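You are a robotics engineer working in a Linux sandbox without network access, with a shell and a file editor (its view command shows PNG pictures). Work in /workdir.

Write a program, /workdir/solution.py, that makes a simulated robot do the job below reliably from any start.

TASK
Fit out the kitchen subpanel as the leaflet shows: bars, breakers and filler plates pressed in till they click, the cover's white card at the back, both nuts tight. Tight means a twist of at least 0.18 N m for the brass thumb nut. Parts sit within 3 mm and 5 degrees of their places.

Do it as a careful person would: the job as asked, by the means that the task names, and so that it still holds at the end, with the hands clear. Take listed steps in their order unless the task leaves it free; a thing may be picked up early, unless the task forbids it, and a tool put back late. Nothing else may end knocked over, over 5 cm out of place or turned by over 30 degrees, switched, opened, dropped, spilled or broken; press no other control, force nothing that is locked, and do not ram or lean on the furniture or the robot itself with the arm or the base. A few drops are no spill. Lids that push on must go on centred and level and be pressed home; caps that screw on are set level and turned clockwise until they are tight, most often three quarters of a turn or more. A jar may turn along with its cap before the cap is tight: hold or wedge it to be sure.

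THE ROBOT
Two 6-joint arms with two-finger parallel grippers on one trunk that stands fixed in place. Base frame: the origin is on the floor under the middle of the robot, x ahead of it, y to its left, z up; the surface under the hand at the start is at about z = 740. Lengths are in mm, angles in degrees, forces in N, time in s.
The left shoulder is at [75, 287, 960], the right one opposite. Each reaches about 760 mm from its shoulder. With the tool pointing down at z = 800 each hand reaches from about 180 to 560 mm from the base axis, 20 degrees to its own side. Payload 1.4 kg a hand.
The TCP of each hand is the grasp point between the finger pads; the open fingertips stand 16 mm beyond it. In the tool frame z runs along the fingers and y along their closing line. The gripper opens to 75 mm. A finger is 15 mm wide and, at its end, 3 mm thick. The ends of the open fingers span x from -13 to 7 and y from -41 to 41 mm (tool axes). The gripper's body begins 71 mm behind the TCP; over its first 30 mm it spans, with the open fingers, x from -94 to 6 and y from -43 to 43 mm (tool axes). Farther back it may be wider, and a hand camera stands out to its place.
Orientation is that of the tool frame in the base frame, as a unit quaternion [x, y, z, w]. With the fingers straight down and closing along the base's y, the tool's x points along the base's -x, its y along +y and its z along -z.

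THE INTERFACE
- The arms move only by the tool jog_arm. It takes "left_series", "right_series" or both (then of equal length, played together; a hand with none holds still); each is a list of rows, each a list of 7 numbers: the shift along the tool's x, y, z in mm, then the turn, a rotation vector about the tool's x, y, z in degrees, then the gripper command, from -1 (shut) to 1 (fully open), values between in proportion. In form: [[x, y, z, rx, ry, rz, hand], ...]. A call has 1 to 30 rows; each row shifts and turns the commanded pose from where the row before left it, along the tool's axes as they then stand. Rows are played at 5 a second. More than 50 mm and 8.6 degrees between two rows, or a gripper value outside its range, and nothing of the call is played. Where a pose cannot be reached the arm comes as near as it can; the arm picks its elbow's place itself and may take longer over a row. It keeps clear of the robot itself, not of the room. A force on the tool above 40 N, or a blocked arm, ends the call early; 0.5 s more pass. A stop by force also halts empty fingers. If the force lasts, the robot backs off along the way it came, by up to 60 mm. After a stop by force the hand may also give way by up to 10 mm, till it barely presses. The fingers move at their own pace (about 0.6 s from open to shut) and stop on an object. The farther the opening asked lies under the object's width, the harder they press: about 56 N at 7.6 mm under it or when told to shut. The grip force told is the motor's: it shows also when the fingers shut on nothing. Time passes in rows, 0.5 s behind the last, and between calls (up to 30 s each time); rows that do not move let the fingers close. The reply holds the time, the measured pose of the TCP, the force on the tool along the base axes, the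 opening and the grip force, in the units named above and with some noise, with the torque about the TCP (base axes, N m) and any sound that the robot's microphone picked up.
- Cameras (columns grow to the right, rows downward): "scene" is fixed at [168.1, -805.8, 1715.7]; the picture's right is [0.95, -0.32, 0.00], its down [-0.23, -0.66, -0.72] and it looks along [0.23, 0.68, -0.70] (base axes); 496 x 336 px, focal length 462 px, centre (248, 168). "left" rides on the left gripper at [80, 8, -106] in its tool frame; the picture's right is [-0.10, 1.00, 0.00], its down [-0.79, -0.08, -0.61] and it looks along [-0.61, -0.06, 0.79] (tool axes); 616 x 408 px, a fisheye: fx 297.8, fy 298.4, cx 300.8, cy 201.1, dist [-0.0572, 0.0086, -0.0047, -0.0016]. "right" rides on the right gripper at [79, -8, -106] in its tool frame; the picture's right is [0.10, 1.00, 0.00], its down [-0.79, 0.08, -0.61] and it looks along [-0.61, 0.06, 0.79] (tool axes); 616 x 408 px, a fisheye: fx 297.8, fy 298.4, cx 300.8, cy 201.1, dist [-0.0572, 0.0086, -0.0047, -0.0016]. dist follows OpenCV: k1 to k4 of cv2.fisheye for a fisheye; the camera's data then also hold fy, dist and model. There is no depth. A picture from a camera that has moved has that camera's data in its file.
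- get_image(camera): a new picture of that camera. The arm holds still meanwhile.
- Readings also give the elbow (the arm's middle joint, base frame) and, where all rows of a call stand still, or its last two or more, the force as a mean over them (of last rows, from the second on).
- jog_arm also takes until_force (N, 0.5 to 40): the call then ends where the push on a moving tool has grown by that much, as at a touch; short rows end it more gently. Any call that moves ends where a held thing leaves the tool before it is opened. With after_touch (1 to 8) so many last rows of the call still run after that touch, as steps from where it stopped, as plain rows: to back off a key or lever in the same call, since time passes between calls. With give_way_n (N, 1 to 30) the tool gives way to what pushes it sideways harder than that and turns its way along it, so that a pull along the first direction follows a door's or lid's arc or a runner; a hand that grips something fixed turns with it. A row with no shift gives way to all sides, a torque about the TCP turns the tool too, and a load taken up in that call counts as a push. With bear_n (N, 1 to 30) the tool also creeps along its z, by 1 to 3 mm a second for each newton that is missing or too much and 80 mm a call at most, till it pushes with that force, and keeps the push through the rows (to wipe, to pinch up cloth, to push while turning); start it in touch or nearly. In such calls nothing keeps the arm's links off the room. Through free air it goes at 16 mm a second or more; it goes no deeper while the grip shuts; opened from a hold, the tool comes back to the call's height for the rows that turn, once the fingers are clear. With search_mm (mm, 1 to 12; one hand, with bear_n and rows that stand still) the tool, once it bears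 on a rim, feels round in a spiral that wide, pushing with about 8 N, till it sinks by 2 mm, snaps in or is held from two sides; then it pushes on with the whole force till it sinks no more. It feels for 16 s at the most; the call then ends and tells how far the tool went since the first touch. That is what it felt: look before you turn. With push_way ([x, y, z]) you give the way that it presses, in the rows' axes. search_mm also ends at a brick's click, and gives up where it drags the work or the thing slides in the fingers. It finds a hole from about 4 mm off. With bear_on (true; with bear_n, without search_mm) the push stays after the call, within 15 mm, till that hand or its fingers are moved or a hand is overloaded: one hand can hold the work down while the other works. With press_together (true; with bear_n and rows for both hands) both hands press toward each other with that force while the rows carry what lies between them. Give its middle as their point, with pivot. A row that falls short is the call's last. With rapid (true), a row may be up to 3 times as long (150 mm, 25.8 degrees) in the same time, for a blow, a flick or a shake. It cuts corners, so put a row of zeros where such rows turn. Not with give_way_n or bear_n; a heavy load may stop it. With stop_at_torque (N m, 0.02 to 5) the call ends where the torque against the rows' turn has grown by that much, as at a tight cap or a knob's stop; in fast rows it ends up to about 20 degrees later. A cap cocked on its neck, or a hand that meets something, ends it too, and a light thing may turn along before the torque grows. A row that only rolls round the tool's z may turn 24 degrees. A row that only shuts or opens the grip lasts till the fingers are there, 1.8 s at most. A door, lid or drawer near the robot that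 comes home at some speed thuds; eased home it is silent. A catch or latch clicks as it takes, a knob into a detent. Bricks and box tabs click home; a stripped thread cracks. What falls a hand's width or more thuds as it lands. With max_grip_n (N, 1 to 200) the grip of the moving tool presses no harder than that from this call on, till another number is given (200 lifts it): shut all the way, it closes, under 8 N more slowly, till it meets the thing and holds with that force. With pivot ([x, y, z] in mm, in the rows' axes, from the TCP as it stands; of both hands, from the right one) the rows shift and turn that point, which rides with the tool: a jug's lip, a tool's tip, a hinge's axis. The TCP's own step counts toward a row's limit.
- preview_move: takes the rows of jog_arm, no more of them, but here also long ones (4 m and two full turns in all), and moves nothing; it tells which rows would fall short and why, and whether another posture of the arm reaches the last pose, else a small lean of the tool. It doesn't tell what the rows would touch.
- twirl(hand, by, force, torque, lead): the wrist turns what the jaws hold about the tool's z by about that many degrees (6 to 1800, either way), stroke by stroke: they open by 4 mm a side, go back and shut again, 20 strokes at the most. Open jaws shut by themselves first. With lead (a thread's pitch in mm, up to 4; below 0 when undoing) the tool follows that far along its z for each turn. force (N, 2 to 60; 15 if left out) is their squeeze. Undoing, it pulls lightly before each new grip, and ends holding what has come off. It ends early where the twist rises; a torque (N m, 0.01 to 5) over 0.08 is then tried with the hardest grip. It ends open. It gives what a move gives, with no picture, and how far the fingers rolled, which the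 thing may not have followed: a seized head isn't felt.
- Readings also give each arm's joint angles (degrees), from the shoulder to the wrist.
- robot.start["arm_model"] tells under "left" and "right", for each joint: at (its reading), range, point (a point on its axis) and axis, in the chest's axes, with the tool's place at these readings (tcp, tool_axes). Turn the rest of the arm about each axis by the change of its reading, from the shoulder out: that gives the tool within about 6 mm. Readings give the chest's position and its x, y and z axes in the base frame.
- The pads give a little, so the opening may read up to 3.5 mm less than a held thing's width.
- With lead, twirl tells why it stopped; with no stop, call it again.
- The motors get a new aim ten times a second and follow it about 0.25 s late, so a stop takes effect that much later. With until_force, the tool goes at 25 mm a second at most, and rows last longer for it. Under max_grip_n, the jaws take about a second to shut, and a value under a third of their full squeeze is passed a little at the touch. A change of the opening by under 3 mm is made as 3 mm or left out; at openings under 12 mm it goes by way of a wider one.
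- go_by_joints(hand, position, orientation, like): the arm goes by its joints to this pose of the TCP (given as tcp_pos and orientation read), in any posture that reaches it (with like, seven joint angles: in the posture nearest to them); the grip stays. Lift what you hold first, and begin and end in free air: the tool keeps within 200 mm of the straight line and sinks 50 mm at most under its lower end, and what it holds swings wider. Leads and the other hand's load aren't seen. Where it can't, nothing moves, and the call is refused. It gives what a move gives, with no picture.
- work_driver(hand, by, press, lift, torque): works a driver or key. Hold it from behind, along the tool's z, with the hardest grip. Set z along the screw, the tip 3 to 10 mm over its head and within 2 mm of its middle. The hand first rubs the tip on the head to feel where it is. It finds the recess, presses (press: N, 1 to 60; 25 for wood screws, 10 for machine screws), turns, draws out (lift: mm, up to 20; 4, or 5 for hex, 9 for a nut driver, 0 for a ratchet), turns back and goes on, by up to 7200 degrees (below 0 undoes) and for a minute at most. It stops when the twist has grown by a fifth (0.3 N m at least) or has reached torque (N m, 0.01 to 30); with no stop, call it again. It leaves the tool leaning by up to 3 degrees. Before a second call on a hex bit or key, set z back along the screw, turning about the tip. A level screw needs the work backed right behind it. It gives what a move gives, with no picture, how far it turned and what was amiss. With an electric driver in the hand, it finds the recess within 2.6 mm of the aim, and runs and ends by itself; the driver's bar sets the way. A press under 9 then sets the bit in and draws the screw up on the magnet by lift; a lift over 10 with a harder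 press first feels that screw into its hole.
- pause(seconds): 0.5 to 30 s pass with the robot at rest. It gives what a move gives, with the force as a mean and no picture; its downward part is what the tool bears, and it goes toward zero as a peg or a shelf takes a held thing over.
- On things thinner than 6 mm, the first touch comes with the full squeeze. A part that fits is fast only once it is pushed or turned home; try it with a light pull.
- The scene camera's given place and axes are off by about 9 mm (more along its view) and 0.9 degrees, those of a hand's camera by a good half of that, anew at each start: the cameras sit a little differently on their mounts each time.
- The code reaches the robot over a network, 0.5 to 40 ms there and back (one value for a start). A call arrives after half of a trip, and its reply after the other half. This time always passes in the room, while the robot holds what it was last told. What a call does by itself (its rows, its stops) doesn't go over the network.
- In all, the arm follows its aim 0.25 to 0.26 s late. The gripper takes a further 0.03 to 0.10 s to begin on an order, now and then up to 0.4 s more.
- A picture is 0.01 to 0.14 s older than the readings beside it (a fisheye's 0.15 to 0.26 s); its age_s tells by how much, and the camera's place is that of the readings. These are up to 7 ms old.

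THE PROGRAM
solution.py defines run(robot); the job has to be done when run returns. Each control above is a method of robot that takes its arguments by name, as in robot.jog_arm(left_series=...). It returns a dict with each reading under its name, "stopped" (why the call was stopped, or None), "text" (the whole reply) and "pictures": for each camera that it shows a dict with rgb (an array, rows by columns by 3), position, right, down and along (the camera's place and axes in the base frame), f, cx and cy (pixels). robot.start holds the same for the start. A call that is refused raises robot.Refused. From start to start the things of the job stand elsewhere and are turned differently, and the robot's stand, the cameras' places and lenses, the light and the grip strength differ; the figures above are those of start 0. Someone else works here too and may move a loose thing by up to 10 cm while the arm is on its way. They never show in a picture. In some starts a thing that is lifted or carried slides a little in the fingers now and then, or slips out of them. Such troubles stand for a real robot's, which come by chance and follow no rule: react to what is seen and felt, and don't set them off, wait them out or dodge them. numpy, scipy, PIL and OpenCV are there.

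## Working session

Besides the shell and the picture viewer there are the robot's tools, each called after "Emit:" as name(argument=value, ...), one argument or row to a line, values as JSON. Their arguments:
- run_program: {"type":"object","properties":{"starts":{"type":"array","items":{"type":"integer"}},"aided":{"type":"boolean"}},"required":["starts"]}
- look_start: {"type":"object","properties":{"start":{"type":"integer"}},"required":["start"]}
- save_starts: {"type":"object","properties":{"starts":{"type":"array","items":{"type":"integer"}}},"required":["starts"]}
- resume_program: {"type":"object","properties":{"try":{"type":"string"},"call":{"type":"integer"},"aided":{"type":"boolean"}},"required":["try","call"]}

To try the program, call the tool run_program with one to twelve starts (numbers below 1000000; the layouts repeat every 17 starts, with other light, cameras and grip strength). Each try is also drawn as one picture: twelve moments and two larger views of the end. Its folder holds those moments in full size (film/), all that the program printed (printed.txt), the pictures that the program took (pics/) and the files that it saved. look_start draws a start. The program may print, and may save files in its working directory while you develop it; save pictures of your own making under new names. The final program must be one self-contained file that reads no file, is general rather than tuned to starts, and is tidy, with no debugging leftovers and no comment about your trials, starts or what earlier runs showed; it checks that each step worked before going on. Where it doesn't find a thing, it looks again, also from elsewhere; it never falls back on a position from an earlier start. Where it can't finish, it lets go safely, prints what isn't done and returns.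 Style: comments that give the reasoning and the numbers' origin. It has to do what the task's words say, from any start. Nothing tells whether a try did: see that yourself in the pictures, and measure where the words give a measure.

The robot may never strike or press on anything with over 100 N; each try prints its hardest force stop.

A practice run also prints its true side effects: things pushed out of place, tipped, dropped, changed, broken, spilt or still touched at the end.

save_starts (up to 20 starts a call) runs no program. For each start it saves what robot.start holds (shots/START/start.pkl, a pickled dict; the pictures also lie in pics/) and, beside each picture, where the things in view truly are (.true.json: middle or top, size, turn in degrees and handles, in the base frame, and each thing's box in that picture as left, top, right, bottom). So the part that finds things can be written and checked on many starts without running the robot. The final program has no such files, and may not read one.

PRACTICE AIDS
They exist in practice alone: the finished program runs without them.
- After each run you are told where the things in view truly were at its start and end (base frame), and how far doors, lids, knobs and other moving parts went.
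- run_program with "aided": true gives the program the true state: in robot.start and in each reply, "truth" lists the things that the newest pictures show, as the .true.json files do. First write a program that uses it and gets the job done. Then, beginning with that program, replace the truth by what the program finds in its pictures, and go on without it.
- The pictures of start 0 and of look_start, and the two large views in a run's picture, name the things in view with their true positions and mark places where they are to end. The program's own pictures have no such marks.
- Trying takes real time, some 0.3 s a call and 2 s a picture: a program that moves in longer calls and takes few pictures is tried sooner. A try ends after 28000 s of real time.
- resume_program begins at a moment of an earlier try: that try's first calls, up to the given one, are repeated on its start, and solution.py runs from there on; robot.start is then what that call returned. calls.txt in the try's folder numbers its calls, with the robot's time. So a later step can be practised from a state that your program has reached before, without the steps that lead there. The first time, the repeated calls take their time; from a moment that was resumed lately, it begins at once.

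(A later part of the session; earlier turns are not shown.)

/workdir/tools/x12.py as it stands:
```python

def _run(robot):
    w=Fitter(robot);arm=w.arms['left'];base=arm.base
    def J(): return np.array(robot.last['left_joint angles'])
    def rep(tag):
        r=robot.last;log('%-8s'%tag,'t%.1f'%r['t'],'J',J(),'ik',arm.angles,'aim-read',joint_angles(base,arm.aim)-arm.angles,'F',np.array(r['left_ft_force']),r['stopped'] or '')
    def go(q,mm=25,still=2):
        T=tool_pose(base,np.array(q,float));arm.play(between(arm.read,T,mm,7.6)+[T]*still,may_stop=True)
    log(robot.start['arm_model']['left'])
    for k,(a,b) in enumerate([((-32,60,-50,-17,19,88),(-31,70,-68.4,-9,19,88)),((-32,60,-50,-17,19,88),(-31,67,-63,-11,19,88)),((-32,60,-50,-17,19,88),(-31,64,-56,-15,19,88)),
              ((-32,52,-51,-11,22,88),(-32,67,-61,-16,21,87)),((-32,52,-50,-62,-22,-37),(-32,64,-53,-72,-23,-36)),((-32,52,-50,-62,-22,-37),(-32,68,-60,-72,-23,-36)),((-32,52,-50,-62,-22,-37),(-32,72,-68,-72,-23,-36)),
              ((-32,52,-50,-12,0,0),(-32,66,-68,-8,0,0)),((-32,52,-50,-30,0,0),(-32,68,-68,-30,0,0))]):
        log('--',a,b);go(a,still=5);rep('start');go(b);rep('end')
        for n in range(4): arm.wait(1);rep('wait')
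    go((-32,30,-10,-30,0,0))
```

```bash
cd /workdir; cat runs/028_start0/log.txt | cut -c1-220 | head -100; cat x12.py 2>/dev/null || find . -name x12.py
```

```text
{'at': [41.31, 11.0, 0.01, 89.0, 79.05, 90.34, 41.39], 'range': [[-148.0, 173.0], [-88.0, 118.0], [0.0, 0.0], [2.0, 175.0], [-88.0, 88.0], [2.0, 178.0], [-118.0, 118.0]], 'point': [[60.0, 300.0, -40.9], [75.0, 286.8, 0.0
-- (-32, 60, -50, -17, 19, 88) (-31, 70, -68.4, -9, 19, 88)
start    t4.0 J [ 32.2  59.6   0.   41.1  72.4 108.9  88. ] ik [-32.2  59.5 -48.6 -17.8  18.9  87.9] aim-read [ 0.2  0.5 -1.4  0.8  0.1  0.1] F [-5.3  2.7 -1.4] 
end      t5.1 J [ 30.9  67.3   0.   23.2  72.4 109.   88.1] ik [-30.9  67.5 -67.  -17.4  18.9  88.1] aim-read [-0.1  2.5 -1.4  8.4  0.1 -0.1] F [-6.4  5.1 -1. ] 
wait     t5.9 J [ 30.9  67.5   0.   26.5  68.1 109.   88.1] ik [-31.   67.3 -62.9 -22.2  19.1  88.2] aim-read [-0.   2.7 -5.5 13.2 -0.1 -0.2] F [-19.8  13.5  -6.9] 
      ! 4 stopped in row 1 (left hand): the force on the tool passed its limit at 40 N (the readings are from after the stop); the commanded pose is now the measured one 
wait     t6.8 J [ 31.   68.3   0.   29.2  65.1 109.1  88.2] ik [-31.   68.2 -60.5 -25.1  19.1  88.3] aim-read [0. 0. 0. 0. 0. 0.] F [ 3.9 -1.6 -1. ] stopped in row 1 (left hand): the force on the tool passed its limit at
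wait     t7.5 J [ 31.   68.8   0.   28.4  67.3 109.1  88.2] ik [-31.   68.9 -61.8 -22.6  19.1  88.2] aim-read [-0.  -0.7  1.3 -2.5  0.   0. ] F [ 6.6 -3.6  0.7] 
wait     t8.3 J [ 31.   68.6   0.   28.4  67.2 109.1  88.2] ik [-31.   68.6 -61.5 -22.9  19.   88.2] aim-read [-0.  -0.4  1.  -2.2  0.1  0.1] F [ 5.9 -4.7 -0.3] 
-- (-32, 60, -50, -17, 19, 88) (-31, 67, -63, -11, 19, 88)
start    t10.4 J [ 31.8  58.8   0.   40.5  72.2 108.9  88.1] ik [-31.8  58.7 -49.4 -17.9  18.9  88.1] aim-read [-0.2  1.3 -0.6  0.9  0.1 -0.1] F [ 6.1 -4.   0.2] 
end      t11.6 J [ 31.4  64.3   0.   29.1  72.8 109.1  88. ] ik [-31.4  64.4 -61.2 -17.1  19.   88. ] aim-read [ 0.4  2.6 -1.8  6.1 -0.   0. ] F [-8.   5.3 -2.3] 
wait     t12.3 J [ 31.4  65.1   0.   29.2  71.6 109.1  88. ] ik [-31.4  64.9 -60.6 -18.6  19.1  88. ] aim-read [ 0.4  2.1 -2.4  7.6 -0.1  0. ] F [-7.6  5.4 -2.5] 
wait     t13.1 J [ 31.4  65.1   0.   29.5  71.6 109.1  88. ] ik [-31.4  65.1 -60.6 -18.3  19.1  88.1] aim-read [ 0.4  1.9 -2.4  7.3 -0.1 -0.1] F [-11.7   8.2  -3.9] 
wait     t13.8 J [ 31.4  65.1   0.   29.5  71.6 109.1  88. ] ik [-31.4  65.1 -60.5 -18.4  19.1  88.1] aim-read [ 0.4  1.9 -2.5  7.4 -0.1 -0.1] F [-11.2   7.   -3.5] 
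wait     t14.6 J [ 31.4  65.1   0.   29.5  71.6 109.1  88. ] ik [-31.4  65.  -60.4 -18.4  19.1  88.1] aim-read [ 0.4  2.  -2.6  7.4 -0.1 -0.1] F [-11.5   7.4  -3.7] 
-- (-32, 60, -50, -17, 19, 88) (-31, 64, -56, -15, 19, 88)
start    t16.5 J [ 31.7  62.8   0.   37.4  77.1 108.9  87.9] ik [-31.7  63.1 -53.2 -12.5  18.9  87.9] aim-read [-0.3 -3.1  3.2 -4.5  0.1  0.1] F [ 6.  -3.5 -0.5] 
end      t17.7 J [ 31.3  61.8   0.   35.6  75.7 108.9  88. ] ik [-31.3  61.8 -54.5 -14.2  18.9  87.9] aim-read [ 0.3  2.2 -1.5 -0.8  0.1  0.1] F [-5.4  3.9 -2.5] 
wait     t18.6 J [ 31.3  62.    0.   35.4  75.9 109.   87.9] ik [-31.3  61.9 -54.4 -14.2  19.   87.9] aim-read [ 0.3  2.1 -1.6 -0.8 -0.   0.1] F [ 7.  -4.7  0.3] 
wait     t19.4 J [ 31.3  62.1   0.   35.6  76.  108.9  87.9] ik [-31.3  61.9 -54.  -14.2  18.9  87.9] aim-read [ 0.3  2.1 -2.  -0.8  0.1  0.1] F [ 0.7 -1.4 -0.9] 
wait     t20.1 J [ 31.3  62.1   0.   35.6  76.  108.9  87.9] ik [-31.3  61.9 -53.9 -14.3  18.9  87.9] aim-read [ 0.3  2.1 -2.1 -0.7  0.1  0.1] F [ 1.2 -1.3 -0.6] 
wait     t20.9 J [ 31.3  62.1   0.   35.6  76.  108.9  87.9] ik [-31.3  61.9 -53.9 -14.3  18.9  87.9] aim-read [ 0.3  2.1 -2.1 -0.7  0.1  0.1] F [ 0.9 -0.6 -0.4] 
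-- (-32, 52, -51, -11, 22, 88) (-32, 67, -61, -16, 21, 87)
start    t23.0 J [ 31.8  53.7   0.   36.3  77.7 111.7  88.2] ik [-31.8  53.7 -53.8 -12.3  21.7  88.2] aim-read [-0.2 -1.7  2.8  1.3  0.3 -0.2] F [ 1.   0.4 -1. ] 
end      t24.8 J [ 31.9  62.2   0.   37.6  73.8 111.3  87. ] ik [-31.9  62.1 -52.2 -16.3  21.3  87. ] aim-read [-0.1  4.9 -8.8  0.3 -0.3 -0. ] F [-2.9  1.7 -2.2] 
wait     t25.5 J [ 31.9  62.2   0.   37.6  73.8 111.3  87. ] ik [-31.9  62.1 -52.2 -16.3  21.3  87. ] aim-read [-0.1  4.9 -8.8  0.3 -0.3 -0. ] F [-3.4  1.9  0.2] 
wait     t26.3 J [ 31.9  62.2   0.   37.6  73.8 111.3  87. ] ik [-31.9  62.2 -52.3 -16.2  21.4  87. ] aim-read [-0.1  4.8 -8.7  0.2 -0.4 -0. ] F [-2.7  1.6 -0.3] 
wait     t27.0 J [ 31.9  62.2   0.   37.6  73.8 111.3  87. ] ik [-31.9  62.2 -52.4 -16.2  21.4  87. ] aim-read [-0.1  4.8 -8.6  0.2 -0.4 -0. ] F [-3.4  1.8 -2.3] 
wait     t27.8 J [ 31.9  62.2   0.   37.6  73.8 111.3  87. ] ik [-31.9  62.2 -52.4 -16.2  21.4  87. ] aim-read [-0.1  4.8 -8.6  0.2 -0.4 -0. ] F [-2.7  2.5 -0.3] 
-- (-32, 52, -50, -62, -22, -37) (-32, 64, -53, -72, -23, -36)
start    t32.9 J [ 32.2  52.1   0.   40.   28.   68.  -36.8] ik [-32.2  51.9 -49.8 -62.1 -21.9 -36.8] aim-read [ 0.2  0.1 -0.2  0.1 -0.1 -0.2] F [-6.9  4.2 -2.3] 
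end      t34.7 J [ 32.1  64.1   0.   36.7  18.1  67.1 -36.2] ik [-32.1  64.1 -53.2 -72.1 -22.9 -36.2] aim-read [ 0.1 -0.1  0.2  0.1 -0.1  0.2] F [-1.7  1.4 -0.7] 
wait     t35.4 J [ 32.1  64.1   0.   36.7  18.1  67.1 -36.2] ik [-32.1  64.1 -53.2 -72.  -22.9 -36.2] aim-read [ 0.1 -0.1  0.2  0.  -0.1  0.2] F [-1.7  1.4 -0.9] 
wait     t36.2 J [ 32.1  64.1   0.   36.7  18.1  67.1 -36.2] ik [-32.1  64.1 -53.2 -72.  -22.9 -36.2] aim-read [ 0.1 -0.1  0.2  0.  -0.1  0.2] F [-2.1  0.7 -0.2] 
wait     t36.9 J [ 32.1  64.1   0.   36.7  18.1  67.1 -36.2] ik [-32.1  64.1 -53.1 -72.1 -22.9 -36.2] aim-read [ 0.1 -0.1  0.1  0.1 -0.1  0.2] F [-2.6  1.5 -0.4] 
wait     t37.7 J [ 32.1  64.1   0.   36.7  18.1  67.1 -36.2] ik [-32.   64.1 -53.2 -72.  -22.9 -36.2] aim-read [ 0.  -0.1  0.2  0.  -0.1  0.2] F [-0.6  0.7 -0.4] 
-- (-32, 52, -50, -62, -22, -37) (-32, 68, -60, -72, -23, -36)
start    t40.0 J [ 31.7  54.1   0.   37.5  29.4  67.3 -37.1] ik [-31.7  54.1 -52.6 -60.4 -22.8 -37.2] aim-read [-0.3 -2.1  2.6 -1.6  0.8  0.2] F [ 1.3 -1.6  0.2] 
end      t41.8 J [ 31.9  65.8   0.   33.2  16.6  67.5 -36.4] ik [-31.9  65.8 -56.9 -73.4 -22.5 -36.4] aim-read [-0.1  2.2 -3.1  1.4 -0.5  0.4] F [-6.8  3.9 -1. ] 
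wait     t42.5 J [ 31.9  65.8   0.   32.7  16.6  67.5 -36.4] ik [-31.9  65.8 -57.2 -73.5 -22.5 -36.4] aim-read [-0.1  2.2 -2.8  1.5 -0.5  0.4] F [-6.2  4.4 -1.5] 
wait     t43.3 J [ 31.9  65.8   0.   32.7  16.6  67.5 -36.4] ik [-31.9  65.8 -57.2 -73.5 -22.5 -36.4] aim-read [-0.1  2.2 -2.8  1.5 -0.5  0.4] F [-6.8  3.9 -1.1] 
wait     t44.0 J [ 31.9  65.8   0.   32.7  16.6  67.5 -36.4] ik [-31.9  65.8 -57.4 -73.5 -22.5 -36.4] aim-read [-0.1  2.2 -2.6  1.5 -0.5  0.4] F [-6.4  3.4 -0.4] 
wait     t44.8 J [ 31.9  65.8   0.   32.6  16.6  67.5 -36.4] ik [-31.9  65.9 -57.5 -73.4 -22.5 -36.4] aim-read [-0.1  2.1 -2.5  1.4 -0.5  0.4] F [-7.   3.8 -1.4] 
-- (-32, 52, -50, -62, -22, -37) (-32, 72, -68, -72, -23, -36)
start    t47.1 J [ 32.1  52.1   0.   39.4  28.3  68.  -36.7] ik [-32.1  52.  -50.6 -61.7 -21.9 -36.6] aim-read [ 0.1 -0.   0.6 -0.3 -0.1 -0.4] F [ 2.6 -2.2  1.4] 
end      t48.9 J [ 31.9  70.5   0.   24.6  16.9  66.8 -36.2] ik [-31.9  70.6 -65.4 -73.2 -23.3 -36.1] aim-read [-0.1  1.4 -2.6  1.2  0.3  0.1] F [-15.    9.2  -1.7] 
wait     t49.6 J [ 32.   70.3   0.   28.9  15.9  66.8 -36.2] ik [-32.   70.2 -60.8 -74.3 -23.2 -36.1] aim-read [-0.   1.8 -7.2  2.3  0.2  0.1] F [-28.7  18.3  -6.5] 
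      ! 40 stopped in row 1 (left hand): the force on the tool passed its limit at 40 N (the readings are from after the stop); the commanded pose is now the measured one 
wait     t50.4 J [ 32.   72.1   0.   30.2  17.7  66.8 -36.2] ik [-31.9  71.9 -59.3 -72.6 -23.3 -36.1] aim-read [0. 0. 0. 0. 0. 0.] F [ 2.9 -2.4 -0.8] stopped in row 1 (left hand): the force on the tool passed its limit a
wait     t51.1 J [ 32.   73.8   0.   29.5  19.1  66.8 -36.1] ik [-32.   73.8 -60.6 -70.9 -23.3 -36.2] aim-read [ 0.  -2.   1.3 -1.8 -0.1  0.1] F [ 9.  -5.  -1.5] 
wait     t51.9 J [ 32.   72.5   0.   30.1  17.5  66.8 -36.1] ik [-32.   72.5 -60.2 -72.2 -23.2 -36.2] aim-read [ 0.  -0.7  0.9 -0.4 -0.1  0.1] F [-0.2 -1.4 -1.1] 
-- (-32, 52, -50, -12, 0, 0) (-32, 66, -68, -8, 0, 0)
start    t55.4 J [32.  49.5  0.  42.  75.7 90.  -0.2] ik [-32.1  49.5 -48.1 -14.1   0.1  -0.2] aim-read [ 0.1  2.5 -1.9  2.1 -0.1  0.2] F [ 2.7 -2.1  1.2] 
end      t57.0 J [31.9 62.3  0.  27.3 71.9 89.9  0. ] ik [-31.9  62.2 -62.6 -18.2  -0.1   0.1] aim-read [-0.1  3.8 -5.4 10.2  0.1 -0.1] F [-8.9  5.  -3.3] 
wait     t57.7 J [31.9 63.   0.  27.4 70.4 89.9  0. ] ik [-31.9  63.1 -62.8 -19.6  -0.1   0. ] aim-read [-0.1  2.9 -5.2 11.6  0.1 -0. ] F [-8.4  5.6 -4.3] 
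wait     t58.5 J [31.9 63.   0.  30.3 70.3 89.9  0. ] ik [-31.9  63.2 -60.  -19.5  -0.1   0. ] aim-read [-0.1  2.8 -8.  11.5  0.1 -0. ] F [-21.7  14.3  -8.9] 
wait     t59.2 J [31.9 63.1  0.  31.8 70.3 89.9  0. ] ik [-31.9  63.3 -58.6 -19.4  -0.1  -0. ] aim-read [-0.1  2.7 -9.4 11.4  0.1  0. ] F [-30.   17.6 -11.1] 
wait     t60.0 J [31.9 63.1  0.  31.8 70.3 89.9  0. ] ik [-31.9  63.3 -58.6 -19.4  -0.1  -0. ] aim-read [-0.1  2.7 -9.4 11.4  0.1  0. ] F [-30.3  18.6 -12.2] 
-- (-32, 52, -50, -30, 0, 0) (-32, 68, -68, -30, 0, 0)
      ! 49 stopped in row 2 (left hand): the force on the tool passed its limit at 40 N (the readings are from after the stop); the commanded pose is now the measured one 
start    t60.8 J [31.9 65.   0.  31.  69.6 89.9  0. ] ik [-31.8  65.3 -59.5 -20.1  -0.1   0. ] aim-read [0. 0. 0. 0. 0. 0.] F [ 8.2 -4.8  0.2] stopped in row 2 (left hand): the force on the tool passed its limit at 40 N 
      ! 50 stopped in row 5 (left hand): the force on the tool passed its limit at 40 N (the readings are from after the stop); the commanded pose is now the measured one 
end      t62.3 J [32.  63.8  0.  31.3 59.1 90.   0. ] ik [-32.   63.8 -58.7 -30.9   0.   -0. ] aim-read [0. 0. 0. 0. 0. 0.] F [ 3.9 -2.5  2.7] stopped in row 5 (left hand): the force on the tool passed its limit at 40 N 
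wait     t63.1 J [32.  65.4  0.  29.  60.5 90.  -0.1] ik [-32.   65.5 -61.3 -29.4   0.1  -0. ] aim-read [-0.  -1.7  2.6 -1.5 -0.1  0. ] F [ 5.3 -3.7  0.9] 
wait     t63.8 J [32.  65.4  0.  29.3 60.4 90.  -0.1] ik [-32.   65.3 -60.5 -29.7   0.1  -0. ] aim-read [-0.  -1.5  1.8 -1.2 -0.1 -0. ] F [ 5.9 -4.2  0.8] 
wait     t64.6 J [32.  65.4  0.  29.4 60.4 90.  -0.1] ik [-32.   65.3 -60.4 -29.7   0.1  -0. ] aim-read [-0.  -1.4  1.7 -1.2 -0.1 -0. ] F [ 5.1 -3.4  0.8] 
wait     t65.3 J [32.  65.4  0.  29.4 60.4 90.  -0.1] ik [-32.   65.3 -60.4 -29.7   0.1  -0. ] aim-read [-0.  -1.4  1.7 -1.2 -0.1 -0. ] F [ 5.2 -3.8  0.3] 
END [55 t68 c1] [(array([0., 0., 0., 0., 0., 0.]), array([0., 0.])), (array([0., 0., 0., 0., 0., 0.]), array([0., 0.]))]
./tools/x12.py
```

```bash
cd /workdir; wc -l src/*.py; cat src/10_geometry.py
```

```text
   153 src/10_geometry.py
   100 src/20_shapes.py
   114 src/30_models.py
   225 src/40_vision.py
   170 src/45_search.py
   128 src/50_belief.py
   226 src/60_arm.py
   263 src/70_world.py
   288 src/80_plan.py
   207 src/85_handle.py
   252 src/90_job.py
  2126 total
import collections
import functools
import itertools
import re

import cv2
import numpy as np
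from scipy.spatial import ConvexHull
from scipy.spatial.transform import Rotation

# ---------------------------------------------------------------------------------------------
# Poses (4 x 4 matrices, mm and degrees; most helpers take stacks of them as well)
# ---------------------------------------------------------------------------------------------

X, Y, Z = 0, 1, 2
TABLE = 740.0  # height of the bench top in the base frame, from the robot's description


def shift(x=0.0, y=0.0, z=0.0):
    x, y, z = np.broadcast_arrays(x, y, z)
    pose = np.tile(np.eye(4), x.shape + (1, 1))
    pose[..., 0, 3], pose[..., 1, 3], pose[..., 2, 3] = x, y, z
    return pose


def turn(axis, degrees):
    angle = np.radians(degrees)
    i, j = (axis + 1) % 3, (axis + 2) % 3
    pose = np.tile(np.eye(4), np.shape(angle) + (1, 1))
    pose[..., i, i] = pose[..., j, j] = np.cos(angle)
    pose[..., j, i] = np.sin(angle)
    pose[..., i, j] = -pose[..., j, i]
    return pose


def make_pose(rotation, position):
    pose = shift(*np.moveaxis(position, -1, 0))
    pose[..., :3, :3] = rotation
    return pose


def inverse(pose):
    result = pose.copy()
    result[..., :3, :3] = np.swapaxes(pose[..., :3, :3], -1, -2)
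    result[..., :3, 3:] = -result[..., :3, :3] @ pose[..., :3, 3:]
    return result


def carry(pose, points):
    """Points of a frame (n x 3, or a single one) in the frame that the pose is given in."""
    points = np.asarray(points)
    if points.ndim == 1:
        return pose[..., :3, :3] @ points + pose[..., :3, 3]
    return points @ np.swapaxes(pose[..., :3, :3], -1, -2) + pose[..., None, :3, 3]


def nudge(step, about=(0.0, 0.0, 0.0)):
    """The motion made of a shift step[:3] and a turn step[3:] (radians) round a point."""
    rotation = Rotation.from_rotvec(step[..., 3:].reshape(-1, 3)).as_matrix().reshape(*step.shape[:-1], 3, 3)
    return make_pose(rotation, step[..., :3] + about - rotation @ about)


def step_of(motion, about=(0.0, 0.0, 0.0)):
    """The inverse of nudge."""
    return np.r_[carry(motion, about) - about, Rotation.from_matrix(motion[:3, :3]).as_rotvec()]


def gap(a, b, about=(0.0, 0.0, 0.0)):
    """Distance (mm) and angle (degrees) between two poses, at a point of their frame."""
    step = step_of(inverse(a) @ b, about)
    return np.linalg.norm(step[:3]), np.degrees(np.linalg.norm(step[3:]))


def between(start, end, mm, degrees):
    """Poses on the straight way to the end, no farther apart than that."""
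    count = int(max(np.divide(gap(start, end), (mm, degrees)))) + 1
    return list(start @ nudge(np.outer(np.arange(1, count + 1) / count, step_of(inverse(start) @ end))))


def twist_map(pose, about):
    """6 x 6 matrix that takes a small step in a frame's own axes to the same step round a base point."""
    rotation = pose[:3, :3]
    return np.block([[rotation, np.cross(pose[:3, 3] - about, rotation.T).T], [np.zeros((3, 3)), rotation]])


def spread(mm, degrees):
    """Covariance of a step with these standard deviations (one number or one for each axis)."""
    return np.diag(np.r_[np.broadcast_to(mm, 3), np.radians(np.broadcast_to(degrees, 3))] ** 2)


def unit(vectors):
    return vectors / (np.linalg.norm(vectors, axis=-1, keepdims=True) + 1e-12)


def heading(vector):
    return np.degrees(np.arctan2(vector[..., 1], vector[..., 0]))


DOWN = turn(Y, 180)  # the tool pointing straight down and closing along the base's y

# ---------------------------------------------------------------------------------------------
# The arms' geometry, as robot.start["arm_model"] gives it (its third joint never moves)
# ---------------------------------------------------------------------------------------------

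SIDES = {"left": 1, "right": -1}
JOINT_AXES = (Z, Y, Y, Y, X, Z)
LINKS = shift(*np.array([[0, 0, 0], [20, 0, 0], [0, 0, 264], [245, 0, 60], [0, 0, -74], [0, 0, 0]], float).T)
FLANGE = shift(-44, 0, -166.3) @ DOWN
STRETCHED = -76  # the elbow's angle when the arm is straight
JOINT_LOW = np.array([-140, -88, STRETCHED + 6, -178, -88, -118])
JOINT_HIGH = np.array([140, 118, 85, -2, 88, 118])


def arm_base(side):
    return shift(60, 300 * SIDES[side], 960)


def joint_frames(base, angles):
    frames = []
    for link, axis, angle in zip(LINKS, JOINT_AXES, np.moveaxis(angles, -1, 0)):
        base = base @ link @ turn(axis, angle)
        frames.append(base)
    return frames


def tool_pose(base, angles):
    return joint_frames(base, angles)[-1] @ FLANGE


def joint_angles(base, tool, longest=np.inf):
    """Inverse kinematics with the elbow up; a pose out of reach gets a stretched elbow, or one of the longest span."""
    wrist = inverse(base) @ tool @ inverse(FLANGE)
    swing = heading(wrist[..., :3, 3])
    wrist = turn(Z, -swing) @ wrist
    pitch = np.arctan2(wrist[..., 0, 2], wrist[..., 2, 2])
    out, up = wrist[..., 0, 3] - 20 + 74 * np.sin(pitch), wrist[..., 2, 3] + 74 * np.cos(pitch)
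    upper, fore, span = 264, np.hypot(245, 60), np.minimum(np.hypot(out, up), longest)
    shoulder = np.arctan2(out, up) - np.arccos(np.clip((upper**2 + span**2 - fore**2) / (2 * upper * span), -1, 1))
    elbow = np.arctan2(245, -60) - np.arccos(np.clip((upper**2 + fore**2 - span**2) / (2 * upper * fore), -1, 1))
    lean, roll = -np.arcsin(np.clip(wrist[..., 1, 2], -1, 1)), np.arctan2(wrist[..., 1, 0], wrist[..., 1, 1])
    return np.stack([swing, *np.degrees([shoulder, elbow, pitch - shoulder - elbow, lean, roll])], -1)


def joint_room(angles):
    """Degrees left to the nearest joint limit. The elbow's count a third: nearly stretched, it gains little reach by them."""
    return np.minimum((angles - JOINT_LOW) / (1, 1, 3, 1, 1, 1), JOINT_HIGH - angles).min(-1)


def within_reach(base, tool):
    """The pose itself if the arm reaches it, else one nearby that it does (515 mm is the span at the elbow's limit)."""
    return tool_pose(base, np.clip(joint_angles(base, tool, 515), JOINT_LOW, JOINT_HIGH))
```

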